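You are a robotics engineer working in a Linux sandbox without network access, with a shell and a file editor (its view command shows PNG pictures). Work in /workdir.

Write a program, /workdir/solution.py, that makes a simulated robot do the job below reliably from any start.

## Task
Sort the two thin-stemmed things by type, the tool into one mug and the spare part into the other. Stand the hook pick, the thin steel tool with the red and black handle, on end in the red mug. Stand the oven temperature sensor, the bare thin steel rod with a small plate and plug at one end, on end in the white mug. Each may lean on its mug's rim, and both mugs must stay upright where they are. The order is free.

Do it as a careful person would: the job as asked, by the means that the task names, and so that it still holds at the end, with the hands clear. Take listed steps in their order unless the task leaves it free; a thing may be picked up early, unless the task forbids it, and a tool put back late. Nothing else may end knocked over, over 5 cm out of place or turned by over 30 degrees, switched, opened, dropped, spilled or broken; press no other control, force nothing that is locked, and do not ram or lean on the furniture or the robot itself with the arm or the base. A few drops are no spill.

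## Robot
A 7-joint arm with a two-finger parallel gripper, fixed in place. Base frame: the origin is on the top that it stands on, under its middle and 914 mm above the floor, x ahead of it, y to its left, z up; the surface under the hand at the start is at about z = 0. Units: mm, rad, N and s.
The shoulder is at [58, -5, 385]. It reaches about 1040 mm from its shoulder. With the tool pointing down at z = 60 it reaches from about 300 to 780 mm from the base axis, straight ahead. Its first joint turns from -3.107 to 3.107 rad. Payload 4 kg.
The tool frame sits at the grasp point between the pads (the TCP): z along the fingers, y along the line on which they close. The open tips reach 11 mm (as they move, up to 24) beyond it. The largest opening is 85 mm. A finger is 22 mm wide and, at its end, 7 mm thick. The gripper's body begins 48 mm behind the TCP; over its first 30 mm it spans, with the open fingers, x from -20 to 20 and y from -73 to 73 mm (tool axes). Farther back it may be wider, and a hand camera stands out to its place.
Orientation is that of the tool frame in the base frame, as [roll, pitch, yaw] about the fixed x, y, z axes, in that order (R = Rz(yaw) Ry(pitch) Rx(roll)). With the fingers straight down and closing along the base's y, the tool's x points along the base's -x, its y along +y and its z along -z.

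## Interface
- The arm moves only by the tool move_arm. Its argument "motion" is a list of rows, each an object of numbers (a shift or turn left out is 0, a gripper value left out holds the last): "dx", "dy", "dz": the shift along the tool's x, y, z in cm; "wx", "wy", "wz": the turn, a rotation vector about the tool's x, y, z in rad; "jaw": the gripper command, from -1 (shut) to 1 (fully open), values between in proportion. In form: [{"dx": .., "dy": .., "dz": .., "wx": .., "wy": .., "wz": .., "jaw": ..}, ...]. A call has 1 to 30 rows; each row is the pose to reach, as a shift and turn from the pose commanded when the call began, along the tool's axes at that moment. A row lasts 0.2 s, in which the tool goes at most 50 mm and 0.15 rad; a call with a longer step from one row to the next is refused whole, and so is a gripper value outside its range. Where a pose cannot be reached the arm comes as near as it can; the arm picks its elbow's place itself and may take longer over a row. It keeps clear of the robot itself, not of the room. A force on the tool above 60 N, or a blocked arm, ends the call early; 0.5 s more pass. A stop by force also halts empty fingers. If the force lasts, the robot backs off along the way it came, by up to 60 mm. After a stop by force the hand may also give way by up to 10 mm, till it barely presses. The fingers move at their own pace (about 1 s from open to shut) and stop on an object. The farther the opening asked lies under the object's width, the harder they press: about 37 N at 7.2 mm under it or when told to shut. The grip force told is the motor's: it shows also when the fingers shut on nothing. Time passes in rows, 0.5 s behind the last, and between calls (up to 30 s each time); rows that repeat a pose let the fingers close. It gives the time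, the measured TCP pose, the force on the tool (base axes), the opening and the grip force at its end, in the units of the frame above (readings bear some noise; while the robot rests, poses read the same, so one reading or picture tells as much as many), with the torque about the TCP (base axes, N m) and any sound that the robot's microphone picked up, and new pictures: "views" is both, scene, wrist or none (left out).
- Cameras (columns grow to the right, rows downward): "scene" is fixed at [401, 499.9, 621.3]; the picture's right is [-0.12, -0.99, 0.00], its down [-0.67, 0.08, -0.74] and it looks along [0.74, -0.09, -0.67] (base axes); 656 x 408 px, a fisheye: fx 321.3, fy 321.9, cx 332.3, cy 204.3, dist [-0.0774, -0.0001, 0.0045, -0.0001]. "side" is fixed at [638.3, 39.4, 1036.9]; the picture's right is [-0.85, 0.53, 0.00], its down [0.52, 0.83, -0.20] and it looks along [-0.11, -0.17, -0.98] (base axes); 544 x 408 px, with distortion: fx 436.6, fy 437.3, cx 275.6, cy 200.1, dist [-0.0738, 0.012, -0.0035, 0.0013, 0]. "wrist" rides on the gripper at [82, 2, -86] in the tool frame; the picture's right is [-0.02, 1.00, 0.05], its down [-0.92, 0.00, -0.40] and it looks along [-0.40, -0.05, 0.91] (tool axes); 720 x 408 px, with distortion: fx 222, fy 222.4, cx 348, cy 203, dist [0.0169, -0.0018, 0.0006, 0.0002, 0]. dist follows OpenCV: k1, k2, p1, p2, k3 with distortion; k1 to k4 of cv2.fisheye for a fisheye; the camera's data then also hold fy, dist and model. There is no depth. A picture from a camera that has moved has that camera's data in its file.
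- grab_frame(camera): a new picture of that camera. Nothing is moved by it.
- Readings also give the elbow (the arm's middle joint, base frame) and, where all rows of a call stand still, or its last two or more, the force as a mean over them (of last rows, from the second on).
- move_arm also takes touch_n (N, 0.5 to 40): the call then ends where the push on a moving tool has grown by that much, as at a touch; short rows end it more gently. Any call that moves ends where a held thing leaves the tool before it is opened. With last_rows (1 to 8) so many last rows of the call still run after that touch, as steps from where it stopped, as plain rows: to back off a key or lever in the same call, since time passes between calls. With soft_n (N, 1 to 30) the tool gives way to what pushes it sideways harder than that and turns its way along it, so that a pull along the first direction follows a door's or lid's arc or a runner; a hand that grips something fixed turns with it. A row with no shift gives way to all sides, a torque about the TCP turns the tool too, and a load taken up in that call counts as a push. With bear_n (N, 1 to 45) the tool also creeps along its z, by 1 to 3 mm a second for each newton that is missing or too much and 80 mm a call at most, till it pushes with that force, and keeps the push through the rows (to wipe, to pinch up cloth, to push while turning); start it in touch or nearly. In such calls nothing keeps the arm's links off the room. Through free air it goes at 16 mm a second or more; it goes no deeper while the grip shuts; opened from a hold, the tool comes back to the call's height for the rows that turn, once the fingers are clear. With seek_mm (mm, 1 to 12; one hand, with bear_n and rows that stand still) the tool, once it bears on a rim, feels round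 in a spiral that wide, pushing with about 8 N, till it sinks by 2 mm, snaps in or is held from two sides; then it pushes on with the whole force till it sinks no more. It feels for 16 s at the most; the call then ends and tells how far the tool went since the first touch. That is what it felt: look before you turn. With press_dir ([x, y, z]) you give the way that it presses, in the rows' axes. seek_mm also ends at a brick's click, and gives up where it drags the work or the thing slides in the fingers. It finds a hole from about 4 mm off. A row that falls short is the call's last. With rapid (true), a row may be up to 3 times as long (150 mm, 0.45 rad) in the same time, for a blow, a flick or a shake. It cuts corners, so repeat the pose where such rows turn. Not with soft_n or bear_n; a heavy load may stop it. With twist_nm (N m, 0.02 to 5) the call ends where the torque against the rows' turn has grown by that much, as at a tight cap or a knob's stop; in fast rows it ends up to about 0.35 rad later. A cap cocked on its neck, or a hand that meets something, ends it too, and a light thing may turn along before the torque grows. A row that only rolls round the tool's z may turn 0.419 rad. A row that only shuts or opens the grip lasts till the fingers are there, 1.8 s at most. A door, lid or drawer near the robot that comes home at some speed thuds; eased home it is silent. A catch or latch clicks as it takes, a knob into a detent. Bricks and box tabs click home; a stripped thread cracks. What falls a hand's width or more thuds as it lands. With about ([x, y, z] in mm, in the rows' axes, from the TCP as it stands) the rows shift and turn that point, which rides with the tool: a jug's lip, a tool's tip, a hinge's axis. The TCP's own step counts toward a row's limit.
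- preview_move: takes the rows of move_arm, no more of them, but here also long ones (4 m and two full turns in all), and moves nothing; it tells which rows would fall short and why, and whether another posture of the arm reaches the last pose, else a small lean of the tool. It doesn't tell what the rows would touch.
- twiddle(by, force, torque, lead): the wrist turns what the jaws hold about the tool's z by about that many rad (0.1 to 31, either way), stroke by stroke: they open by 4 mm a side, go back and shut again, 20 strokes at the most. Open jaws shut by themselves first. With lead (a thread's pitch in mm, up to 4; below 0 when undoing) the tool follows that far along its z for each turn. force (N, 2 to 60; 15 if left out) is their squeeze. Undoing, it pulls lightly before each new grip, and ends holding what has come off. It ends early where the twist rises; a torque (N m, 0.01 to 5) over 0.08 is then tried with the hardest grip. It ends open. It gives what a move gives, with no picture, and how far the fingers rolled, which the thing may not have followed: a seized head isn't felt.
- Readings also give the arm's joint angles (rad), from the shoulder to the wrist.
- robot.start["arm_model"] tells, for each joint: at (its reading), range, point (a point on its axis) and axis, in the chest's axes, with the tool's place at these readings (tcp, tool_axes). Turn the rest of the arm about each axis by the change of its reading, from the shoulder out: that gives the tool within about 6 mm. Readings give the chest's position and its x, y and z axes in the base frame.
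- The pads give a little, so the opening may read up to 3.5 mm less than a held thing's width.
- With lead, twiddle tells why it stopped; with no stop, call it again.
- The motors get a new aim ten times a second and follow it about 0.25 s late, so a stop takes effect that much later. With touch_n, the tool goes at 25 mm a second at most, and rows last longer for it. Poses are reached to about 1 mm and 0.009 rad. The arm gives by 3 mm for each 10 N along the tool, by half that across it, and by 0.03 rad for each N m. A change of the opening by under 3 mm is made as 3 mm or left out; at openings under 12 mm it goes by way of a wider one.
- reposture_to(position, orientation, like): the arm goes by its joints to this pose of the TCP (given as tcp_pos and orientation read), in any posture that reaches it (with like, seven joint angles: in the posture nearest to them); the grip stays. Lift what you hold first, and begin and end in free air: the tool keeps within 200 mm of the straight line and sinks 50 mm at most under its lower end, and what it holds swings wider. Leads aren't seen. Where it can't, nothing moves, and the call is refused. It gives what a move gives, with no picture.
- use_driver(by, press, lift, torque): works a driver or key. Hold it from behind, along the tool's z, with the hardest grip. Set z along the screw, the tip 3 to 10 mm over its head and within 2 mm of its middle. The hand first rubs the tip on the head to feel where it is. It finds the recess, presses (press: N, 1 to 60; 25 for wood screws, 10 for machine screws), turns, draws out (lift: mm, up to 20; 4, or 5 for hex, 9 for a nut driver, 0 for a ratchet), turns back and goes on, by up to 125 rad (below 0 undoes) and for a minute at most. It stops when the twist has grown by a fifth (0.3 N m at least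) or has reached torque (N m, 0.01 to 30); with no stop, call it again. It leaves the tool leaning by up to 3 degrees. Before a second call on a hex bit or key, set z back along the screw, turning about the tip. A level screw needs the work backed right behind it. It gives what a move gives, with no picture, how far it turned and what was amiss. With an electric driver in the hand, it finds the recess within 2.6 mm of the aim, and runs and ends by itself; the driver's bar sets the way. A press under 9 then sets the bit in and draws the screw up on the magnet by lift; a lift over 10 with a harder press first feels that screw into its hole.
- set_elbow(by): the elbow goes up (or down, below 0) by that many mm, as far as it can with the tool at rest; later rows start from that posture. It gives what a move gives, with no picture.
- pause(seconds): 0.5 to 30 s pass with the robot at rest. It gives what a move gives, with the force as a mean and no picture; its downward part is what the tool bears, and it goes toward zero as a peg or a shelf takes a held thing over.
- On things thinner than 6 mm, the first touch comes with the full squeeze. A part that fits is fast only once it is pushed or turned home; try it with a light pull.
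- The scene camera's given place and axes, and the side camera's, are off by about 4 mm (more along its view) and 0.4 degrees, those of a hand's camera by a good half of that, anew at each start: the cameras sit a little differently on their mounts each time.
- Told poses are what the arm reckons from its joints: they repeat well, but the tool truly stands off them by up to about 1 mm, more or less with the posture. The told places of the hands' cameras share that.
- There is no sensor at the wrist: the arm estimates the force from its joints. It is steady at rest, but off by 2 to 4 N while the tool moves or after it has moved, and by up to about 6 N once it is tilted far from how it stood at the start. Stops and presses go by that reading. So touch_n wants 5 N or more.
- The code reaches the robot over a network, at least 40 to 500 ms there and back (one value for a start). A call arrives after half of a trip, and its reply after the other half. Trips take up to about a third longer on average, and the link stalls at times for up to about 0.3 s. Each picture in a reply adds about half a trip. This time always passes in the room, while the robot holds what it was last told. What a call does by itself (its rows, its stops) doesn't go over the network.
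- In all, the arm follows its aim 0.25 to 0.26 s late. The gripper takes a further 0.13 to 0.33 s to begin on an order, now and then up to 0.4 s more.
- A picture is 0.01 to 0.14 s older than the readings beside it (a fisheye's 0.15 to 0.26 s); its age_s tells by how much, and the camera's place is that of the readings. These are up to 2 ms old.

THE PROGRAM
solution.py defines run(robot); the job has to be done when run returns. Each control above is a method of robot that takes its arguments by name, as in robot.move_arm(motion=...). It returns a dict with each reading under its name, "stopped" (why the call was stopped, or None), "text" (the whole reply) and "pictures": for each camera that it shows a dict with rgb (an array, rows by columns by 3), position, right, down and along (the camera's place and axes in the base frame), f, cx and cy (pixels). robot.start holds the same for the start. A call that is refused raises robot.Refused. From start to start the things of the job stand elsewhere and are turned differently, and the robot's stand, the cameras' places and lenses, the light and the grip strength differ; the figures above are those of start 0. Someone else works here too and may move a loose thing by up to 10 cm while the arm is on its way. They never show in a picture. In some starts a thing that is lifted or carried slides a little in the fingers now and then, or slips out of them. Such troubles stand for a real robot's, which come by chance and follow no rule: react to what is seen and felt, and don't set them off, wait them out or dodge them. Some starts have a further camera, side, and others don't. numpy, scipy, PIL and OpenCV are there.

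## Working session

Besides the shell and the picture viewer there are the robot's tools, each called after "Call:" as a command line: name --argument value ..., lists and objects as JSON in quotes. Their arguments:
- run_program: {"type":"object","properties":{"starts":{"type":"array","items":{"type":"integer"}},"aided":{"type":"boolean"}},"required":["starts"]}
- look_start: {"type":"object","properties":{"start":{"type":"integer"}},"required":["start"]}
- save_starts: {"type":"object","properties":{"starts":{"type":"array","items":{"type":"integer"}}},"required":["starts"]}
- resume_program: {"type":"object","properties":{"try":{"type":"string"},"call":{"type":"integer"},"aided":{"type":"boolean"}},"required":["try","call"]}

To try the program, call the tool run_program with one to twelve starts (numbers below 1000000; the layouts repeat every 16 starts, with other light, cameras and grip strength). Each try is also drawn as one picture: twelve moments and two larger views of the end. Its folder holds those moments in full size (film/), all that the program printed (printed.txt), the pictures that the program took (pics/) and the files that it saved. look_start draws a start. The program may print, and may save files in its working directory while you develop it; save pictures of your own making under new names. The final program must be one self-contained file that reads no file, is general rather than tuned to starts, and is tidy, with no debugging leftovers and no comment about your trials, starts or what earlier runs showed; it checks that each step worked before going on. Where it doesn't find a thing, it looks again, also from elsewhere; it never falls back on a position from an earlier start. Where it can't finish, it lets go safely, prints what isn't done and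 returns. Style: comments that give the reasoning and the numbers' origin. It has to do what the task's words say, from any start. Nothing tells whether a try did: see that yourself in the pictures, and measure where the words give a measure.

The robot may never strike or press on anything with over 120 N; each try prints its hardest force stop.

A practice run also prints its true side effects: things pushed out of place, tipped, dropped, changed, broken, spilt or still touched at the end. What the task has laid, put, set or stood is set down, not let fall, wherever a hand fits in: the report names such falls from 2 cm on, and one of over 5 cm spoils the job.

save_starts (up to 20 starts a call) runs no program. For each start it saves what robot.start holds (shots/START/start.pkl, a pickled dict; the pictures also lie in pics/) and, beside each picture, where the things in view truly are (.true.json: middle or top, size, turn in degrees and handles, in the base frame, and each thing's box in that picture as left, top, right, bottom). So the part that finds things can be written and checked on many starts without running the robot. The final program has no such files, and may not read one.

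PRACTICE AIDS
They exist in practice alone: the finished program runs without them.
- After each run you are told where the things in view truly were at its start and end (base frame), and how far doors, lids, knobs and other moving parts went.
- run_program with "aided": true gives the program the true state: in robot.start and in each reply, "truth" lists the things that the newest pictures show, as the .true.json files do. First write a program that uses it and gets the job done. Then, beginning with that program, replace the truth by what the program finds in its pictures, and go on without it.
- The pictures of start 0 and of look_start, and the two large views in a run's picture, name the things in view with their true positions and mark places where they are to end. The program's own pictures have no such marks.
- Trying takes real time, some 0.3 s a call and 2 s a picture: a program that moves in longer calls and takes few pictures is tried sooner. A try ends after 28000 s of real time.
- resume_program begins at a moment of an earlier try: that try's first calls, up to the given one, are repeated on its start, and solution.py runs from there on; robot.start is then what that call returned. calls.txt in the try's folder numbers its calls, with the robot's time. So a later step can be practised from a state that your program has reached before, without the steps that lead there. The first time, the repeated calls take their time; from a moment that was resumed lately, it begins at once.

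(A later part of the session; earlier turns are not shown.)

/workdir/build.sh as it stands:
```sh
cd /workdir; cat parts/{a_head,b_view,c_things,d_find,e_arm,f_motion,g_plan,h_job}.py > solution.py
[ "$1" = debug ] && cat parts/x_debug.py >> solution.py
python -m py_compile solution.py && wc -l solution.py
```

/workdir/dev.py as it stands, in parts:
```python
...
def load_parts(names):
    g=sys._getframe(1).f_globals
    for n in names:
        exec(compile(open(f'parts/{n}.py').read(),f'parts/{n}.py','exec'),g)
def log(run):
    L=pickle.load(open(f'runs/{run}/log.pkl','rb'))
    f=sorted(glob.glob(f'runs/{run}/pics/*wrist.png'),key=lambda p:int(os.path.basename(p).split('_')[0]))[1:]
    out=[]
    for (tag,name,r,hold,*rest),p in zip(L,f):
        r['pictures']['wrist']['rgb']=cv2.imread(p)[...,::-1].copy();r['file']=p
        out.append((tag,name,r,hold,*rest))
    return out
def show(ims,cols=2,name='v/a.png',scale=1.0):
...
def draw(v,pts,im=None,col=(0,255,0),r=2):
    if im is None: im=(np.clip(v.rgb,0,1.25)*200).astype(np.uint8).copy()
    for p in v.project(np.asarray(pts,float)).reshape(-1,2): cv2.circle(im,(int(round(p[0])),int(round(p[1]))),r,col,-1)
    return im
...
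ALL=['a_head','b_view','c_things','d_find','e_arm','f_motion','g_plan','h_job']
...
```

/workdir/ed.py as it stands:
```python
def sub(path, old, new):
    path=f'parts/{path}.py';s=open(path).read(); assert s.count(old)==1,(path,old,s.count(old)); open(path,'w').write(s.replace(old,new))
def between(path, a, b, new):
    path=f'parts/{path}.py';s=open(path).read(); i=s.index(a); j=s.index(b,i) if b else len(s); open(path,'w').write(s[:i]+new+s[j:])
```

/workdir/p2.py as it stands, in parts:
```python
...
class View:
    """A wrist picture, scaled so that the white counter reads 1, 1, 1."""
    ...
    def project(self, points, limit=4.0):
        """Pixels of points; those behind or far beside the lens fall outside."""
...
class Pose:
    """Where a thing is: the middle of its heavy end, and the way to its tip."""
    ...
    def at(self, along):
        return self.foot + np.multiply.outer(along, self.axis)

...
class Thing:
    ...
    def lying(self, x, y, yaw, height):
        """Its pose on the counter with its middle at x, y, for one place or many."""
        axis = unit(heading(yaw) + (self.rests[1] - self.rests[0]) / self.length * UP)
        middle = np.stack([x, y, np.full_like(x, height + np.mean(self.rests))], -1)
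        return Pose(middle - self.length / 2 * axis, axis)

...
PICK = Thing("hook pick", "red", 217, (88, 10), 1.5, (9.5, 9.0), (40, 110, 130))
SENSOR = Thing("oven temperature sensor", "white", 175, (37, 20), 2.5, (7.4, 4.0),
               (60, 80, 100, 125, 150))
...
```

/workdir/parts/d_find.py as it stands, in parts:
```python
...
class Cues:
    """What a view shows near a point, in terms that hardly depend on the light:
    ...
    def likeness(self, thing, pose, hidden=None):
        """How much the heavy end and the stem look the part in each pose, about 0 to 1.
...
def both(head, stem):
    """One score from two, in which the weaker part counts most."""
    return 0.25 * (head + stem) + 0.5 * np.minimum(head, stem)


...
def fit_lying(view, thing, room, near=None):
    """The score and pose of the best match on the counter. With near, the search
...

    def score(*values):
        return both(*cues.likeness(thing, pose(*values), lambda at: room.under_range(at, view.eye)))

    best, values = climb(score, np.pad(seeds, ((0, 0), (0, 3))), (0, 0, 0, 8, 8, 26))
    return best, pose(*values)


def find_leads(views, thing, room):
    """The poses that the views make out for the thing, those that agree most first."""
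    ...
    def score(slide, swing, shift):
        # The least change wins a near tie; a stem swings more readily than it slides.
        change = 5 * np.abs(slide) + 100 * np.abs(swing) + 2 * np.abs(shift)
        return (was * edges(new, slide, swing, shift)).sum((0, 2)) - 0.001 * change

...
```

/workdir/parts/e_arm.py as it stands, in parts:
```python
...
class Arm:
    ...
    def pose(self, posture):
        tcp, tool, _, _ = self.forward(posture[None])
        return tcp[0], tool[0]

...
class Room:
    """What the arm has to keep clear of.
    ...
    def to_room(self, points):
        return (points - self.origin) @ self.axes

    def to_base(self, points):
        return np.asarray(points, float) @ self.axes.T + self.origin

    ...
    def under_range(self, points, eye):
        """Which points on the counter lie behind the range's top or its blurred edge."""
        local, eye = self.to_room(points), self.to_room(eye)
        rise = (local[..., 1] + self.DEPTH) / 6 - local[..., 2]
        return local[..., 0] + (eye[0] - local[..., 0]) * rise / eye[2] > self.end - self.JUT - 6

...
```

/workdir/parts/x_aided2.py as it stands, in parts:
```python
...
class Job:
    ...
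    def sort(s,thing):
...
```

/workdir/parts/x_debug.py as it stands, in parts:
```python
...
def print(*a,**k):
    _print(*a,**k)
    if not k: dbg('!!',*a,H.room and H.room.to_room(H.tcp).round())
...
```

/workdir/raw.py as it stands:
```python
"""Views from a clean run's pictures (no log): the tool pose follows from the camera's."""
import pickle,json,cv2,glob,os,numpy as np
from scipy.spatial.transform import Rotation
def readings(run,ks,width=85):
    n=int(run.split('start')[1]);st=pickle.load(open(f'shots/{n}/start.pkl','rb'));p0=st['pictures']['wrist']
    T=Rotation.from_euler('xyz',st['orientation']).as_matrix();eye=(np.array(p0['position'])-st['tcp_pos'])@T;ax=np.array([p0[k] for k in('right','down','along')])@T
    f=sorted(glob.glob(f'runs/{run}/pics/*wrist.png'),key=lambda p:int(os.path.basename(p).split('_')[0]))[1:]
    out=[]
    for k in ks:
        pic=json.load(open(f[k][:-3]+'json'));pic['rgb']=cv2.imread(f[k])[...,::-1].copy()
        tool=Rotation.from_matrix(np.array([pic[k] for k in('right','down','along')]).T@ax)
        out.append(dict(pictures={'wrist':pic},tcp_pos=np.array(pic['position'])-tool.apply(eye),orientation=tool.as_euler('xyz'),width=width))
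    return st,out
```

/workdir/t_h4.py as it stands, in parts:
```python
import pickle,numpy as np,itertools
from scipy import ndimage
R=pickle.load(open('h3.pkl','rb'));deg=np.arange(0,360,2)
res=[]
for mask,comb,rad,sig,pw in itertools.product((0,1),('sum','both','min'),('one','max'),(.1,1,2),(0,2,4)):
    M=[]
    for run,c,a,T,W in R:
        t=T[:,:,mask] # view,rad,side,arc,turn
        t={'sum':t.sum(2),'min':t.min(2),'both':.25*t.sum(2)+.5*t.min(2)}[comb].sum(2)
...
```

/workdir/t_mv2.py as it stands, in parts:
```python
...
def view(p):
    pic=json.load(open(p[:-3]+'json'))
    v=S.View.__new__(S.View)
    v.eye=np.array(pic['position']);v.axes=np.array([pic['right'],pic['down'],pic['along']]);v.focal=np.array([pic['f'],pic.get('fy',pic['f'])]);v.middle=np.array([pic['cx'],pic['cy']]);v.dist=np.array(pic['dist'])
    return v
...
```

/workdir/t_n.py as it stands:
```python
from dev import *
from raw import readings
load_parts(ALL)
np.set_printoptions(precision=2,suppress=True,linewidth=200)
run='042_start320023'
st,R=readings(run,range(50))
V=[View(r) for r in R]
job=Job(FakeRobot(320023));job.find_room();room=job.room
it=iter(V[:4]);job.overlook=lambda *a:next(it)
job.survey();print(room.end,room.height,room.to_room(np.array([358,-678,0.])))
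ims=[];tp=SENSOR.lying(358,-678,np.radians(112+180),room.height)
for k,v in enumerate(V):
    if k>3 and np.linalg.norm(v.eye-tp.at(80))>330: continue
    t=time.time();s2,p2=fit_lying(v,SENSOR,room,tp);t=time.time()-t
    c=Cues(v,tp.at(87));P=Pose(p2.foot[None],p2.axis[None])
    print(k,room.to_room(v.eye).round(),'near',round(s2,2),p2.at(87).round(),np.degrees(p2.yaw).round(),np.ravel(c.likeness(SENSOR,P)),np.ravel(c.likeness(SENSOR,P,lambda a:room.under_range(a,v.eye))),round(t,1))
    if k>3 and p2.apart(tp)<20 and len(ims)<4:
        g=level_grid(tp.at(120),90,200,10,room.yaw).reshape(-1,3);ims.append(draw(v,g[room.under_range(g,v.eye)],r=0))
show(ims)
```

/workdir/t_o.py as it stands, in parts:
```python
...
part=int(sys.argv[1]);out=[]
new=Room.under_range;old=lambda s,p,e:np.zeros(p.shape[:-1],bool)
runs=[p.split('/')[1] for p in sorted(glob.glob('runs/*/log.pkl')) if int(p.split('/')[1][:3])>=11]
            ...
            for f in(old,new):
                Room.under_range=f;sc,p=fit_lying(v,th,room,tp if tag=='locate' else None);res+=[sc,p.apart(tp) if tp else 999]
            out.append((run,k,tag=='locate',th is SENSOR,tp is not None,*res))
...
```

```bash
cd /workdir && export OMP_NUM_THREADS=1 OPENBLAS_NUM_THREADS=1 && cat > t_p.py <<'E'
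from dev import *
load_parts(ALL)
O=pickle.load(open('/tmp/o0.pkl','rb'))+pickle.load(open('/tmp/o1.pkl','rb'))
ims=[]
for sens,n in((0,8),(1,4)):
    B=sorted([o for o in O if o[2]==2 and o[3]==sens and o[8]>40],key=lambda o:-o[7])
    print(sens,len(B),'over .35: old',sum(o[5]>.35 and o[6]>40 for o in B),'new',sum(o[7]>.35 for o in B))
    for o in B[:n]:
        tag,name,r,hold,s=log(o[0])[o[1]];room=Room(s['yaw'],0);room.origin=s['origin'];room.end=s['end'];v=View(r);th=SENSOR if sens else PICK
        fake=(PICK if sens else SENSOR).lying(*room.to_base((room.end-60,room.to_room(v.eye)[1]-70,0))[:2],room.yaw,room.height)
        sc,p=fit_lying(v,th,room,fake);c=Cues(v,fake.at(90));P=Pose(p.foot[None],p.axis[None])
        print(o[0],o[1],np.round(o[5:],2),np.ravel(c.likeness(th,P,lambda a:room.under_range(a,v.eye))).round(2))
        im=draw(v,p.at(np.array([0,5,10,90,185])),r=1);x,y=np.clip(v.project(p.at(90)).astype(int),(180,130),(540,278));ims.append(im[y-130:y+130,x-180:x+180])
show(ims,4)
E
python t_p.py
```

```text
0 73 over .35: old 57 new 52
015_start5037 23 [  0.68 272.73   0.76 276.3 ] [0.72 0.87]
011_start16 9 [  0.62 331.5    0.72 331.5 ] [0.63 0.98]
015_start5037 13 [  0.55 311.82   0.66 283.45] [0.62 0.74]
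011_start27 7 [  0.54 279.09   0.63 276.95] [0.59 0.73]
011_start27 9 [  0.56 273.01   0.62 273.99] [0.64 0.61]
012_start30 4 [  0.63 283.61   0.61 260.95] [0.47 1.03]
015_start5011 4 [  0.47 277.34   0.6  274.52] [0.57 0.69]
011_start16 7 [  0.49 309.84   0.59 286.65] [0.58 0.62]
1 45 over .35: old 7 new 7
033_start70022 23 [  0.46 388.64   0.46 388.64] [0.48 0.46]
015_start5037 44 [4.6000e-01 4.8961e+02 4.6000e-01 4.8961e+02] [0.31 0.9 ]
015_start6 26 [  0.43 299.91   0.43 299.91] [0.39 0.55]
015_start5037 30 [4.0000e-01 4.9702e+02 4.0000e-01 4.9702e+02] [0.28 0.76]
```

View /workdir/v/a.png

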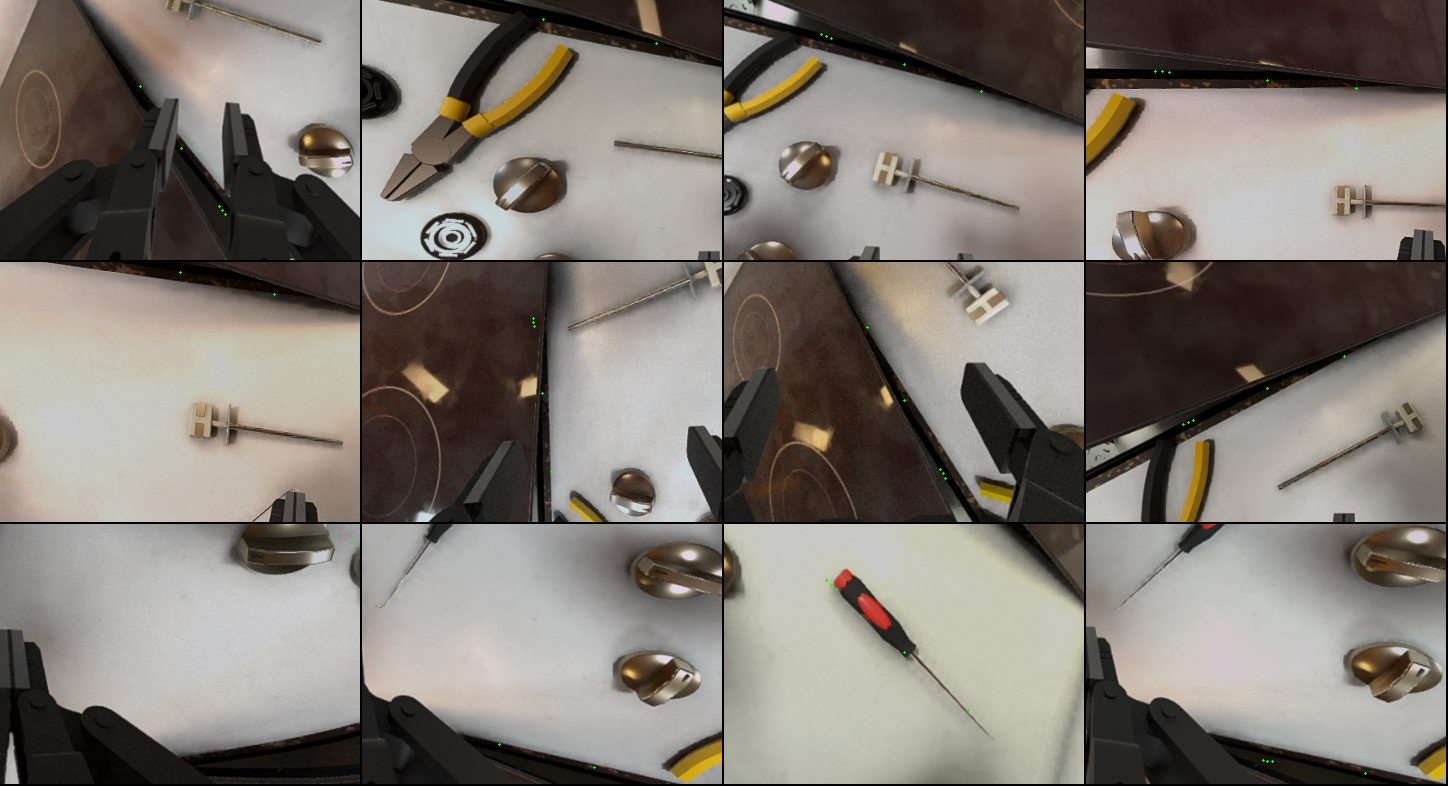

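```bash
cd /workdir && export OMP_NUM_THREADS=1 OPENBLAS_NUM_THREADS=1 && python - <<'E'
from ed import *
sub('d_find','''    def score(*values):
        return both(*cues.likeness(thing, pose(*values), lambda at: room.under_range(at, view.eye)))
''','''    def score(*values):
        """The dark gaps along the counter's end and front look much like a stem, so a
        pose loses half a fair score as its middle comes to them."""
        poses = pose(*values)
        beyond = (room.to_room(poses.at(70))[:, :2] - (room.end, 0)).max(1)
        head, stem = cues.likeness(thing, poses, lambda points: room.under_range(points, view.eye))
        return both(head, stem) - np.interp(beyond, (-12, 0), (0, 0.35))
''')
s=open('t_o.py').read()
s=s.replace("new=Room.under_range;old=lambda s,p,e:np.zeros(p.shape[:-1],bool)","import good_v3\nnew=fit_lying\ndef old(v,th,room,near): return good_v3.fit_lying(v,good_v3.PICK if th is PICK else good_v3.SENSOR,room,near)")
s=s.replace("Room.under_range=f;sc,p=fit_lying(","sc,p=f(")
open('t_o.py','w').write(s)
open('t_q.py','w').write('''import pickle,numpy as np
O=pickle.load(open('/tmp/o0.pkl','rb'))+pickle.load(open('/tmp/o1.pkl','rb'))
A=np.array([o[2:] for o in O],float);print(len({o[0] for o in O}),'runs')
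for sens in(1,0):
    m=(A[:,0]==1)&(A[:,1]==sens);a=A[m];print('close',sens,len(a),'accepted&right old',((a[:,3]>=.35)&(a[:,4]<25)).sum(),'new',((a[:,5]>=.35)&(a[:,6]<25)).sum(),'wrong accepted',((a[:,3]>=.35)&(a[:,4]>25)).sum(),((a[:,5]>=.35)&(a[:,6]>25)).sum(),np.sort(a[:,3])[:6].round(2),np.sort(a[:,5])[:6].round(2),'worst change',(a[:,5]-a[:,3]).min().round(2))
    m=(A[:,0]==0)&(A[:,1]==sens)&(A[:,2]==1);a=A[m];print('survey',sens,len(a),'right old',(a[:,4]<30).sum(),'new',(a[:,6]<30).sum())
    m=(A[:,0]==2)&(A[:,1]==sens);a=A[m];print('absent',sens,len(a),(a[a[:,4]>40,3]>.35).sum(),(a[a[:,6]>40,5]>.35).sum(),np.sort(a[a[:,4]>40,3])[-6:].round(2),np.sort(a[a[:,6]>40,5])[-6:].round(2))
''')
E
(timeout 560 python t_o.py 0 & timeout 560 python t_o.py 1; wait); python t_q.py; python t_n.py
```

```text
22 runs
close 1 75 accepted&right old 74 new 74 wrong accepted 0 0 [0.   0.42 0.46 0.5  0.5  0.52] [0.   0.42 0.46 0.5  0.5  0.52] worst change -0.0
survey 1 92 right old 66 new 67
absent 1 45 7 4 [0.38 0.39 0.4  0.43 0.46 0.46] [0.32 0.34 0.36 0.38 0.43 0.46]
close 0 45 accepted&right old 45 new 45 wrong accepted 0 0 [0.41 0.72 0.73 0.82 0.83 0.84] [0.41 0.72 0.73 0.82 0.83 0.84] worst change -0.0
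survey 0 46 right old 30 new 30
absent 0 75 57 36 [0.57 0.58 0.59 0.62 0.63 0.68] [0.45 0.46 0.48 0.49 0.51 0.57]
808.0 -3.5 [ 746.27 -335.8     3.5 ]
0 [ 404. -165.  495.] near 0.63 [ 352. -679.    2.] -68.0 [0.68 0.5 ] [0.68 0.62] 0.3
1 [406. 149. 470.] near 0.27 [ 359. -682.    2.] -68.0 [0.23 0.28] [0.23 0.39] 0.3
2 [600. 135. 451.] near 0.4 [ 369. -671.    2.] -68.0 [0.41 0.21] [0.41 0.4 ] 0.4
3 [ 646. -194.  462.] near 0.64 [ 363. -674.    2.] -68.0 [0.68 0.31] [0.68 0.63] 0.4
4 [ 705. -261.  252.] near 0.5 [ 364. -678.    2.] -65.0 [0.67 0.21] [0.67 0.44] 0.3
18 [ 588. -284.  145.] near 0.22 [ 297. -611.    2.] -15.0 [0.42 0.15] [0.42 0.15] 0.4
19 [ 570. -290.  104.] near 0.32 [ 236. -624.    2.] -39.0 [0.34 0.31] [0.34 0.31] 0.4
24 [ 699. -275.  246.] near 0.39 [ 360. -679.    2.] -68.0 [0.74 0.04] [0.74 0.28] 0.4
37 [ 712. -263.  270.] near 0.46 [ 361. -678.    2.] -69.0 [0.63 0.07] [0.63 0.4 ] 0.4
38 [ 627. -296.  128.] near 0.7 [ 354. -676.    2.] -69.0 [0.95 0.6 ] [0.95 0.61] 0.4
39 [ 624. -300.   88.] near 0.39 [ 350. -676.    2.] -69.0 [0.49 0.36] [0.49 0.36] 0.4
40 [ 583. -284.  266.] near 0.27 [ 259. -559.    2.] 148.0 [0.25 0.3 ] [0.25 0.3 ] 0.4
41 [ 564. -340.  174.] near 0.64 [ 251. -565.    2.] 143.0 [0.92 0.55] [0.92 0.55] 0.4
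42 [ 562. -342.  135.] near 0.31 [ 276. -583.    2.] 140.0 [0.31 0.31] [0.31 0.31] 0.4
```

```bash
cd /workdir && bash build.sh && cp solution.py good_v4.py && awk 'length>100' solution.py | wc -l && (python -m pyflakes solution.py 2>/dev/null; grep -n -i -E "truth|open\(|pickle|imwrite|debug|trial|start [0-9]|earlier run|TODO" solution.py); sed -n 1,60p solution.py
```

```text
1593 solution.py
0
"""Stand the hook pick in the red mug and the oven sensor in the white mug.

Each thing is taken by its thin stem and stood heavy end down, which keeps its
weight inside the mug. All seeing is done with the wrist camera, the only one
that can always be pointed at the work. Units are mm, rad and N, in the base
frame unless a comment says otherwise.
"""
import contextlib
import itertools
from dataclasses import dataclass, replace
from types import SimpleNamespace

import cv2
import numpy as np
from scipy import ndimage
from scipy.spatial.distance import cdist
from scipy.spatial.transform import Rotation

X, Y, UP = np.eye(3)


class Setback(Exception):
    """A step did not work out; the job surveys the counter again and carries on."""


class Astray(Setback):
    """Only the thing in work is not where it should be, so only it is looked for."""


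def unit(v):
    v = np.asarray(v, float)
    return v / np.linalg.norm(v, axis=-1, keepdims=True)


def spin(axis, angle):
    """Rotation matrices about one unit axis, for one angle or many."""
    k = np.cross(np.eye(3), axis)
    angle = np.asarray(angle, float)[..., None, None]
    return np.eye(3) + np.sin(angle) * k + (1 - np.cos(angle)) * (k @ k)


def heading(yaw):
    return np.stack([np.cos(yaw), np.sin(yaw), np.zeros_like(yaw)], -1)


def combos(*choices):
    """Every combination of the choices, as one flat array for each."""
    return [g.ravel() for g in np.meshgrid(*choices, indexing="ij")]


def disk(radius):
    return cv2.getStructuringElement(cv2.MORPH_ELLIPSE, (2 * radius + 1,) * 2)


# ------------------------------------------------------------------ pictures

class View:
    """A wrist picture, scaled so that the white counter reads 1, 1, 1."""

    def __init__(self, reading):
```

Call:
run_program --starts '[320023,640000,640001,640002,640003,640004,640005,640006,640007]'

```text
start 320023: the program ran to its end; ended at 343 s after 122 calls; force stops 0; side effects: none; picture: runs/044_start320023/film.png
truly, at the start (base frame, mm): hook pick middle [215.0, -540.0, 3.0], turned -134.0 degrees; mug middle [271.0, -251.0, 40.0], turned 127.0 degrees; oven temperature sensor middle [358.0, -678.0, -1.0], turned 112.0 degrees; mug middle [117.0, -366.0, 40.0], turned 108.0 degrees; driver chuck middle [325.0, -309.0, 191.0], turned to -0.0 degrees (shut 0.0, open 360.0); driver trigger middle [387.0, -328.0, 148.0], slid to -0.0 (shut 0.0, open 7.0); impact driver middle [405.0, -334.0, 133.0], turned 163.0 degrees; battery pack release button middle [463.0, -352.0, 20.0], turned to -0.0 degrees (shut 0.0, open 14.0);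 battery pack middle [410.0, -335.0, 13.0], turned 163.0 degrees; knob bezel middle [453.0, -438.0, -3.0], turned -180.0 degrees; range knob middle [410.0, -459.0, 7.0], turned 165.0 degrees; knob bezel middle [535.0, -461.0, -3.0], turned -140.0 degrees
truly, at the end (base frame, mm): hook pick middle [250.0, -244.0, 97.0], turned 158.0 degrees; mug middle [271.0, -251.0, 40.0], turned 127.0 degrees; oven temperature sensor middle [95.0, -376.0, 82.0], turned -14.0 degrees; mug middle [117.0, -366.0, 40.0], turned 108.0 degrees; direction switch middle [407.0, -330.0, 167.0], slid to -4.0 (shut -4.0, open 4.0); driver chuck middle [325.0, -309.0, 191.0], turned to -0.0 degrees (shut 0.0, open 360.0); driver trigger middle [387.0, -328.0, 148.0], slid to -0.0 (shut 0.0, open 7.0); impact driver middle [405.0, -334.0, 133.0], turned 163.0 degrees; battery pack release button middle [463.0, -352.0, 20.0], turned to -0.0 degrees (shut 0.0, open 14.0); battery pack middle [410.0, -335.0, 13.0], turned 163.0 degrees
truly, parts that move: driver chuck turns from 0 (shut) to 360 (open) degrees: -0 at the start, -0 to -0 on the way, -0 at the end; driver trigger slides from 0 (shut) to 7 (open) mm: -0 at the start, -0 to -0 on the way, -0 at the end; battery pack release button turns from 0 (shut) to 14 (open) degrees: -0 at the start, -0 to -0 on the way, -0 at the end; microwave start key slides from 0 (shut) to 2 (open) mm: -0 at the start, -0 to -0 on the way, -0 at the end; direction switch slides from -4 (shut) to 4 (open) mm: -4 at the start, -4 to -4 on the way, -4 at the end; microwave nine key slides from 0 (shut) to 2 (open) mm: -0 at the start, -0 to -0 on the way, -0 at the end; microwave zero key slides from 0 (shut) to 2 (open) mm: -0 at the start, -0 to -0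 on the way, -0 at the end; microwave six key slides from 0 (shut) to 2 (open) mm: -0 at the start, -0 to -0 on the way, -0 at the end

start 640000: the program ran to its end; ended at 470 s after 190 calls; force stops 0; side effects: none; picture: runs/044_start640000/film.png
truly, at the start (base frame, mm): hook pick middle [660.0, -227.0, 10.0], turned -84.0 degrees; mug middle [489.0, 14.0, 47.0], turned -177.0 degrees; oven temperature sensor middle [861.0, -187.0, 6.0], turned -93.0 degrees; mug middle [466.0, -107.0, 47.0], turned -72.0 degrees; driver chuck middle [573.0, 32.0, 198.0], turned to -0.0 degrees (shut 0.0, open 360.0); driver trigger middle [635.0, 48.0, 155.0], slid to -0.0 (shut 0.0, open 7.0); impact driver middle [654.0, 52.0, 140.0], turned -166.0 degrees; battery pack middle [659.0, 54.0, 20.0], turned -166.0 degrees; range knob middle [705.0, -40.0, 14.0], turned -137.0 degrees; battery pack release button middle [713.0, 68.0, 27.0], turned to -0.0 degrees (shut 0.0, open 14.0); corkscrew button middle [218.0, -392.0, 221.0], slid to -0.0 (shut 0.0, open 2.0); knob bezel middle [753.0, 26.0, 4.0], turned -131.0 degrees
truly, at the end (base frame, mm): hook pick middle [470.0, 27.0, 107.0], turned 166.0 degrees; mug middle [489.0, 14.0, 47.0], turned -177.0 degrees; oven temperature sensor middle [433.0, -96.0, 89.0], turned 15.0 degrees; mug middle [466.0, -107.0, 47.0], turned -72.0 degrees; driver chuck middle [573.0, 32.0, 198.0], turned to -0.0 degrees (shut 0.0, open 360.0); direction switch middle [654.0, 56.0, 174.0], slid to -4.0 (shut -4.0, open 4.0); driver trigger middle [635.0, 48.0, 155.0], slid to -0.0 (shut 0.0, open 7.0); impact driver middle [654.0, 52.0, 140.0], turned -166.0 degrees; battery pack middle [659.0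, 54.0, 20.0], turned -166.0 degrees
truly, parts that move: driver chuck turns from 0 (shut) to 360 (open) degrees: -0 at the start, -0 to -0 on the way, -0 at the end; driver trigger slides from 0 (shut) to 7 (open) mm: -0 at the start, -0 to -0 on the way, -0 at the end; battery pack release button turns from 0 (shut) to 14 (open) degrees: -0 at the start, -0 to -0 on the way, -0 at the end; corkscrew button slides from 0 (shut) to 2 (open) mm: -0 at the start, -0 to -0 on the way, -0 at the end; direction switch slides from -4 (shut) to 4 (open) mm: -4 at the start, -4 to -4 on the way, -4 at the end; microwave start key slides from 0 (shut) to 2 (open) mm: -0 at the start, -0 to -0 on the way, -0 at the end; microwave nine key slides from 0 (shut) to 2 (open) mm: -0 at the start, -0 to -0 on the way, -0 at the end; microwave six key slides from 0 (shut) to 2 (open) mm: -0 at the start, -0 to -0 on the way, -0 at the end
Looking again: the oven temperature sensor is not where it was.
Looking again: the oven temperature sensor slipped out of the fingers.
Looking again: the oven temperature sensor slipped out of the fingers.
Looking again: the oven temperature sensor slipped out of the fingers.
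Looking again: the hook pick slipped out of the fingers.

start 640001: the program ran to its end; ended at 298 s after 116 calls; force stops 0; side effects: none; picture: runs/044_start640001/film.png
truly, at the start (base frame, mm): hook pick middle [591.0, -236.0, 7.0], turned -75.0 degrees; mug middle [470.0, 68.0, 44.0], turned -167.0 degrees; oven temperature sensor middle [769.0, -225.0, 3.0], turned 68.0 degrees; mug middle [458.0, -78.0, 44.0], turned 59.0 degrees; driver chuck middle [554.0, -16.0, 195.0], turned to -0.0 degrees (shut 0.0, open 360.0); driver trigger middle [608.0, 20.0, 152.0], slid to -0.0 (shut 0.0, open 7.0); impact driver middle [624.0, 31.0, 137.0], turned -146.0 degrees; battery pack middle [628.0, 34.0, 17.0], turned -146.0 degrees
truly, at the end (base frame, mm): hook pick middle [474.0, 40.0, 108.0], turned -117.0 degrees; mug middle [470.0, 68.0, 44.0], turned -167.0 degrees; oven temperature sensor middle [463.0, -117.0, 85.0], turned 120.0 degrees; mug middle [458.0, -78.0, 44.0], turned 59.0 degrees; direction switch middle [622.0, 35.0, 171.0], slid to -4.0 (shut -4.0, open 4.0); driver chuck middle [554.0, -16.0, 195.0], turned to -0.0 degrees (shut 0.0, open 360.0); driver trigger middle [608.0, 20.0, 152.0], slid to -0.0 (shut 0.0, open 7.0); impact driver middle [624.0, 31.0, 137.0], turned -146.0 degrees; battery pack release button middle [674.0, 65.0, 24.0], turned to -0.0 degrees (shut 0.0, open 14.0); battery pack middle [628.0, 34.0, 17.0], turned -146.0 degrees
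truly, parts that move: driver chuck turns from 0 (shut) to 360 (open) degrees: -0 at the start, -0 to -0 on the way, -0 at the end; driver trigger slides from 0 (shut) to 7 (open) mm: -0 at the start, -0 to -0 on the way, -0 at the end; direction switch slides from -4 (shut) to 4 (open) mm: -4 at the start, -4 to -4 on the way, -4 at the end; battery pack release button turns from 0 (shut) to 14 (open) degrees: -0 at the start, -0 to -0 on the way, -0 at the end; microwave start key slides from 0 (shut) to 2 (open) mm: -0 at the start, -0 to -0 on the way, -0 at the end; microwave nine key slides from 0 (shut) to 2 (open) mm: -0 at the start, -0 to -0 on the way, -0 at the end; microwave zero key slides from 0 (shut) to 2 (open) mm: -0 at the start, -0 to -0 on the way, -0 at the end; microwave eight key slides from 0 (shut) to 2 (open) mm: -0 at the start, -0 to -0 on the way, -0 at the end

start 640002: the program ran to its end; ended at 334 s after 118 calls; force stops 0; side effects: none; picture: runs/044_start640002/film.png
truly, at the start (base frame, mm): hook pick middle [697.0, -147.0, 9.0], turned -58.0 degrees; mug middle [511.0, 90.0, 47.0], turned -14.0 degrees; oven temperature sensor middle [799.0, -269.0, 5.0], turned 104.0 degrees; mug middle [482.0, -141.0, 47.0], turned -51.0 degrees; driver chuck middle [619.0, 60.0, 197.0], turned to -0.0 degrees (shut 0.0, open 360.0); driver trigger middle [669.0, 103.0, 154.0], slid to -0.0 (shut 0.0, open 7.0); impact driver middle [683.0, 115.0, 140.0], turned -139.0 degrees; battery pack middle [687.0, 118.0, 19.0], turned -139.0 degrees; range knob middle [744.0, -22.0, 14.0], turned -138.0 degrees; knob bezel middle [757.0, 93.0, 3.0], turned -125.0 degrees; range knob middle [811.0, 33.0, 14.0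], turned 137.0 degrees; pliers middle [862.0, 74.0, 6.0], turned 149.0 degrees
truly, at the end (base frame, mm): hook pick middle [486.0, 59.0, 109.0], turned -104.0 degrees; mug middle [511.0, 90.0, 47.0], turned -14.0 degrees; oven temperature sensor middle [486.0, -150.0, 88.0], turned 120.0 degrees; mug middle [482.0, -141.0, 47.0], turned -51.0 degrees; driver chuck middle [619.0, 60.0, 197.0], turned to -0.0 degrees (shut 0.0, open 360.0); direction switch middle [681.0, 119.0, 173.0], slid to -4.0 (shut -4.0, open 4.0); driver trigger middle [669.0, 103.0, 154.0], slid to -0.0 (shut 0.0, open 7.0); impact driver middle [683.0, 115.0, 140.0], turned -139.0 degrees
truly, parts that move: driver chuck turns from 0 (shut) to 360 (open) degrees: -0 at the start, -0 to -0 on the way, -0 at the end; driver trigger slides from 0 (shut) to 7 (open) mm: -0 at the start, -0 to -0 on the way, -0 at the end; direction switch slides from -4 (shut) to 4 (open) mm: -4 at the start, -4 to -4 on the way, -4 at the end; microwave start key slides from 0 (shut) to 2 (open) mm: -0 at the start, -0 to -0 on the way, -0 at the end; microwave nine key slides from 0 (shut) to 2 (open) mm: -0 at the start, -0 to -0 on the way, -0 at the end; microwave six key slides from 0 (shut) to 2 (open) mm: -0 at the start, -0 to -0 on the way, -0 at the end; microwave zero key slides from 0 (shut) to 2 (open) mm: -0 at the start, -0 to -0 on the way, -0 at the end; battery pack release button turns from 0 (shut) to 14 (open) degrees: -0 at the start, -0 to -0 on the way, -0 at the end

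start 640003: the program ran to its end; ended at 540 s after 195 calls; force stops 0; side effects: none; picture: runs/044_start640003/film.png
truly, at the start (base frame, mm): hook pick middle [679.0, -197.0, 8.0], turned -88.0 degrees; mug middle [520.0, 67.0, 45.0], turned -120.0 degrees; oven temperature sensor middle [826.0, -271.0, 4.0], turned 94.0 degrees; mug middle [472.0, -145.0, 45.0], turned -143.0 degrees; driver chuck middle [599.0, 91.0, 196.0], turned to -0.0 degrees (shut 0.0, open 360.0); driver trigger middle [664.0, 84.0, 153.0], slid to -0.0 (shut 0.0, open 7.0); direction switch middle [684.0, 86.0, 172.0], slid to -4.0 (shut -4.0, open 4.0); impact driver middle [683.0, 82.0, 139.0], turned 174.0 degrees; range knob middle [718.0, -30.0, 12.0], turned -158.0 degrees; battery pack middle [687.0, 82.0, 18.0], turned 174.0 degrees; milk frother middle [320.0, -458.0, 167.0], turned -171.0 degrees
truly, at the end (base frame, mm): hook pick middle [508.0, 112.0, 106.0], turned 122.0 degrees; mug middle [520.0, 67.0, 45.0], turned -120.0 degrees; oven temperature sensor middle [501.0, -157.0, 86.0], turned 120.0 degrees; mug middle [472.0, -145.0, 45.0], turned -143.0 degrees; driver chuck middle [599.0, 91.0, 196.0], turned to -0.0 degrees (shut 0.0, open 360.0); direction switch middle [684.0, 86.0, 172.0], slid to -4.0 (shut -4.0, open 4.0); driver trigger middle [664.0, 84.0, 153.0], slid to -0.0 (shut 0.0, open 7.0); impact driver middle [683.0, 82.0, 139.0], turned 174.0 degrees; battery pack middle [687.0, 82.0, 18.0], turned 174.0 degrees
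truly, parts that move: driver chuck turns from 0 (shut) to 360 (open) degrees: -0 at the start, -0 to -0 on the way, -0 at the end; driver trigger slides from 0 (shut) to 7 (open) mm: -0 at the start, -0 to -0 on the way, -0 at the end; direction switch slides from -4 (shut) to 4 (open) mm: -4 at the start, -4 to -4 on the way, -4 at the end; microwave start key slides from 0 (shut) to 2 (open) mm: -0 at the start, -0 to -0 on the way, -0 at the end; microwave nine key slides from 0 (shut) to 2 (open) mm: -0 at the start, -0 to -0 on the way, -0 at the end; microwave six key slides from 0 (shut) to 2 (open) mm: -0 at the start, -0 to -0 on the way, -0 at the end; microwave zero key slides from 0 (shut) to 2 (open) mm: -0 at the start, -0 to -0 on the way, -0 at the end; microwave eight key slides from 0 (shut) to 2 (open) mm: -0 at the start, -0 to -0 on the way, -0 at the end
Looking again: the fingers missed the oven temperature sensor.
Looking again: the oven temperature sensor slipped out of the fingers.
Looking again: the oven temperature sensor slipped out of the fingers.
Looking again: the hook pick slipped out of the fingers.

start 640004: the program ran to its end; ended at 192 s after 88 calls; force stops 0; side effects: none; picture: runs/044_start640004/film.png
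truly, at the start (base frame, mm): hook pick middle [296.0, -499.0, 9.0], turned -130.0 degrees; mug middle [291.0, -214.0, 47.0], turned 150.0 degrees; oven temperature sensor middle [343.0, -635.0, 5.0], turned -140.0 degrees; mug middle [151.0, -344.0, 47.0], turned 146.0 degrees; driver chuck middle [400.0, -191.0, 197.0], turned to 0.0 degrees (shut 0.0, open 360.0); direction switch middle [449.0, -260.0, 173.0], slid to -4.0 (shut -4.0, open 4.0); driver trigger middle [435.0, -246.0, 154.0], slid to -0.0 (shut 0.0, open 7.0); impact driver middle [445.0, -262.0, 140.0], turned 123.0 degrees; battery pack middle [448.0, -266.0, 19.0], turned 123.0 degrees
truly, at the end (base frame, mm): hook pick middle [275.0, -203.0, 105.0], turned 144.0 degrees; mug middle [291.0, -214.0, 47.0], turned 150.0 degrees; oven temperature sensor middle [138.0, -355.0, 88.0], turned 0.0 degrees; mug middle [151.0, -344.0, 47.0], turned 146.0 degrees; driver chuck middle [400.0, -191.0, 197.0], turned to 0.0 degrees (shut 0.0, open 360.0); direction switch middle [449.0, -260.0, 173.0], slid to -4.0 (shut -4.0, open 4.0); driver trigger middle [435.0, -246.0, 154.0], slid to -0.0 (shut 0.0, open 7.0); impact driver middle [445.0, -262.0, 140.0], turned 123.0 degrees; battery pack middle [448.0, -266.0, 19.0], turned 123.0 degrees
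truly, parts that move: driver chuck turns from 0 (shut) to 360 (open) degrees: 0 at the start, 0 to 0 on the way, 0 at the end; direction switch slides from -4 (shut) to 4 (open) mm: -4 at the start, -4 to -4 on the way, -4 at the end; driver trigger slides from 0 (shut) to 7 (open) mm: -0 at the start, -0 to -0 on the way, -0 at the end; plate wall cupboard door turns from 0 (shut) to 105 (open) degrees: 0 at the start, 0 to 0 on the way, 0 at the end; battery pack release button turns from 0 (shut) to 14 (open) degrees: -0 at the start, -0 to -0 on the way, -0 at the end; pliers handle turns from 0 (shut) to 32 (open) degrees: -0 at the start, -0 to -0 on the way, -0 at the end; microwave three key slides from 0 (shut) to 2 (open) mm: -0 at the start, -0 to -0 on the way, -0 at the end; microwave half-minute key slides from 0 (shut) to 2 (open) mm: -0 at the start, -0 to -0 on the way, -0 at the end

start 640005: the program ran to its end; ended at 524 s after 209 calls; force stops 0; side effects: none; picture: runs/044_start640005/film.png
truly, at the start (base frame, mm): hook pick middle [679.0, -111.0, 6.0], turned -73.0 degrees; mug middle [507.0, 116.0, 44.0], turned -39.0 degrees; oven temperature sensor middle [834.0, -134.0, 2.0], turned -104.0 degrees; mug middle [496.0, -100.0, 44.0], turned 121.0 degrees; driver chuck middle [554.0, 147.0, 194.0], turned to -0.0 degrees (shut 0.0, open 360.0); driver trigger middle [618.0, 155.0, 151.0], slid to -0.0 (shut 0.0, open 7.0); impact driver middle [638.0, 157.0, 137.0], turned -173.0 degrees; milk frother middle [361.0, -384.0, 165.0], turned 173.0 degrees; battery pack middle [642.0, 158.0, 16.0], turned -173.0 degrees; range knob middle [753.0, 21.0, 11.0], turned -113.0 degrees
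truly, at the end (base frame, mm): hook pick middle [458.0, 114.0, 105.0], turned -154.0 degrees; mug middle [507.0, 116.0, 44.0], turned -39.0 degrees; oven temperature sensor middle [519.0, -142.0, 84.0], turned 120.0 degrees; mug middle [497.0, -100.0, 44.0], turned 122.0 degrees; driver chuck middle [554.0, 147.0, 194.0], turned to -0.0 degrees (shut 0.0, open 360.0); direction switch middle [638.0, 161.0, 170.0], slid to -4.0 (shut -4.0, open 4.0); driver trigger middle [618.0, 155.0, 151.0], slid to -0.0 (shut 0.0, open 7.0); impact driver middle [638.0, 157.0, 137.0], turned -173.0 degrees
truly, parts that move: driver chuck turns from 0 (shut) to 360 (open) degrees: -0 at the start, -0 to -0 on the way, -0 at the end; driver trigger slides from 0 (shut) to 7 (open) mm: -0 at the start, -0 to -0 on the way, -0 at the end; direction switch slides from -4 (shut) to 4 (open) mm: -4 at the start, -4 to -4 on the way, -4 at the end; microwave start key slides from 0 (shut) to 2 (open) mm: -0 at the start, -0 to -0 on the way, -0 at the end; microwave nine key slides from 0 (shut) to 2 (open) mm: -0 at the start, -0 to -0 on the way, -0 at the end; microwave zero key slides from 0 (shut) to 2 (open) mm: -0 at the start, -0 to -0 on the way, -0 at the end; microwave six key slides from 0 (shut) to 2 (open) mm: -0 at the start, -0 to -0 on the way, -0 at the end; microwave eight key slides from 0 (shut) to 2 (open) mm: -0 at the start, -0 to -0 on the way, -0 at the end
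Looking again: the oven temperature sensor is not where it was.
Looking again: the oven temperature sensor slipped out of the fingers.
Looking again: the oven temperature sensor slipped out of the fingers.
Looking again: the oven temperature sensor slipped out of the fingers.
Looking again: a move ended early: the held thing left the tool; the commanded pose is now the measured one.
Looking again: the oven temperature sensor slipped out of the fingers.

start 640006: the program ran to its end; ended at 302 s after 127 calls; force stops 0; side effects: none; picture: runs/044_start640006/film.png
truly, at the start (base frame, mm): hook pick middle [607.0, -252.0, 9.0], turned -93.0 degrees; mug middle [449.0, 51.0, 46.0], turned 118.0 degrees; oven temperature sensor middle [699.0, -297.0, 4.0], turned 67.0 degrees; mug middle [390.0, -102.0, 46.0], turned 159.0 degrees; driver chuck middle [542.0, -40.0, 197.0], turned to -0.0 degrees (shut 0.0, open 360.0); direction switch middle [607.0, 14.0, 173.0], slid to -4.0 (shut -4.0, open 4.0); driver trigger middle [593.0, -1.0, 154.0], slid to -0.0 (shut 0.0, open 7.0); impact driver middle [609.0, 11.0, 139.0], turned -143.0 degrees; battery pack middle [612.0, 13.0, 19.0], turned -143.0 degrees; range knob middle [676.0, -118.0, 13.0], turned -132.0 degrees; battery pack release button middle [657.0, 47.0, 26.0], turned to -0.0 degrees (shut 0.0, open 14.0); knob bezel middle [693.0, -21.0, 3.0], turned -134.0 degrees; range knob middle [734.0, -77.0, 13.0], turned 134.0 degrees
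truly, at the end (base frame, mm): hook pick middle [440.0, 2.0, 105.0], turned -116.0 degrees; mug middle [449.0, 51.0, 46.0], turned 118.0 degrees; oven temperature sensor middle [407.0, -136.0, 88.0], turned 89.0 degrees; mug middle [390.0, -102.0, 46.0], turned 159.0 degrees; driver chuck middle [542.0, -40.0, 197.0], turned to -0.0 degrees (shut 0.0, open 360.0); direction switch middle [607.0, 14.0, 173.0], slid to -4.0 (shut -4.0, open 4.0); driver trigger middle [593.0, -1.0, 154.0], slid to -0.0 (shut 0.0, open 7.0); impact driver middle [609.0, 11.0, 139.0], turned -143.0 degrees; battery pack release button middle [657.0, 47.0, 26.0], turned to -0.0 degrees (shut 0.0, open 14.0); battery pack middle [612.0, 13.0, 19.0], turned -143.0 degrees
truly, parts that move: driver chuck turns from 0 (shut) to 360 (open) degrees: -0 at the start, -0 to -0 on the way, -0 at the end; direction switch slides from -4 (shut) to 4 (open) mm: -4 at the start, -4 to -4 on the way, -4 at the end; driver trigger slides from 0 (shut) to 7 (open) mm: -0 at the start, -0 to -0 on the way, -0 at the end; battery pack release button turns from 0 (shut) to 14 (open) degrees: -0 at the start, -0 to -0 on the way, -0 at the end; microwave start key slides from 0 (shut) to 2 (open) mm: -0 at the start, -0 to -0 on the way, -0 at the end; microwave nine key slides from 0 (shut) to 2 (open) mm: -0 at the start, -0 to -0 on the way, -0 at the end; microwave zero key slides from 0 (shut) to 2 (open) mm: -0 at the start, -0 to -0 on the way, -0 at the end; microwave six key slides from 0 (shut) to 2 (open) mm: -0 at the start, -0 to -0 on the way, -0 at the end

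start 640007: the program ran to its end; ended at 413 s after 147 calls; force stops 0; side effects: none; picture: runs/044_start640007/film.png
truly, at the start (base frame, mm): hook pick middle [215.0, -540.0, 3.0], turned -134.0 degrees; mug middle [271.0, -251.0, 40.0], turned 127.0 degrees; oven temperature sensor middle [358.0, -678.0, -1.0], turned 112.0 degrees; mug middle [117.0, -366.0, 40.0], turned 108.0 degrees; direction switch middle [407.0, -330.0, 167.0], slid to -4.0 (shut -4.0, open 4.0); driver chuck middle [325.0, -309.0, 191.0], turned to -0.0 degrees (shut 0.0, open 360.0); driver trigger middle [387.0, -328.0, 148.0], slid to -0.0 (shut 0.0, open 7.0); impact driver middle [405.0, -334.0, 133.0], turned 163.0 degrees
truly, at the end (base frame, mm): hook pick middle [268.0, -231.0, 101.0], turned 108.0 degrees; mug middle [271.0, -251.0, 40.0], turned 127.0 degrees; oven temperature sensor middle [94.0, -385.0, 83.0], turned 0.0 degrees; mug middle [117.0, -366.0, 40.0], turned 108.0 degrees; direction switch middle [407.0, -330.0, 167.0], slid to -4.0 (shut -4.0, open 4.0); driver trigger middle [387.0, -328.0, 148.0], slid to -0.0 (shut 0.0, open 7.0); driver chuck middle [325.0, -309.0, 191.0], turned to -0.0 degrees (shut 0.0, open 360.0); impact driver middle [405.0, -334.0, 133.0], turned 163.0 degrees; battery pack release button middle [463.0, -352.0, 20.0], turned to -0.0 degrees (shut 0.0, open 14.0); battery pack middle [410.0, -335.0, 13.0], turned 163.0 degrees
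truly, parts that move: direction switch slides from -4 (shut) to 4 (open) mm: -4 at the start, -4 to -4 on the way, -4 at the end; driver chuck turns from 0 (shut) to 360 (open) degrees: -0 at the start, -0 to -0 on the way, -0 at the end; driver trigger slides from 0 (shut) to 7 (open) mm: -0 at the start, -0 to -0 on the way, -0 at the end; battery pack release button turns from 0 (shut) to 14 (open) degrees: -0 at the start, -0 to -0 on the way, -0 at the end; pliers handle turns from 0 (shut) to 32 (open) degrees: -0 at the start, -0 to -0 on the way, -0 at the end; mixer whisk turns from 0 (shut) to 360 (open) degrees: -0 at the start, -0 to -0 on the way, -0 at the end; corkscrew button slides from 0 (shut) to 2 (open) mm: -0 at the start, -0 to -0 on the way, -0 at the end; frother whisk turns from 0 (shut) to 360 (open) degrees: 0 at the start, 0 to 0 on the way, 0 at the end
Looking again: the oven temperature sensor slipped out of the fingers.
Looking again: the oven temperature sensor slipped out of the fingers.
```

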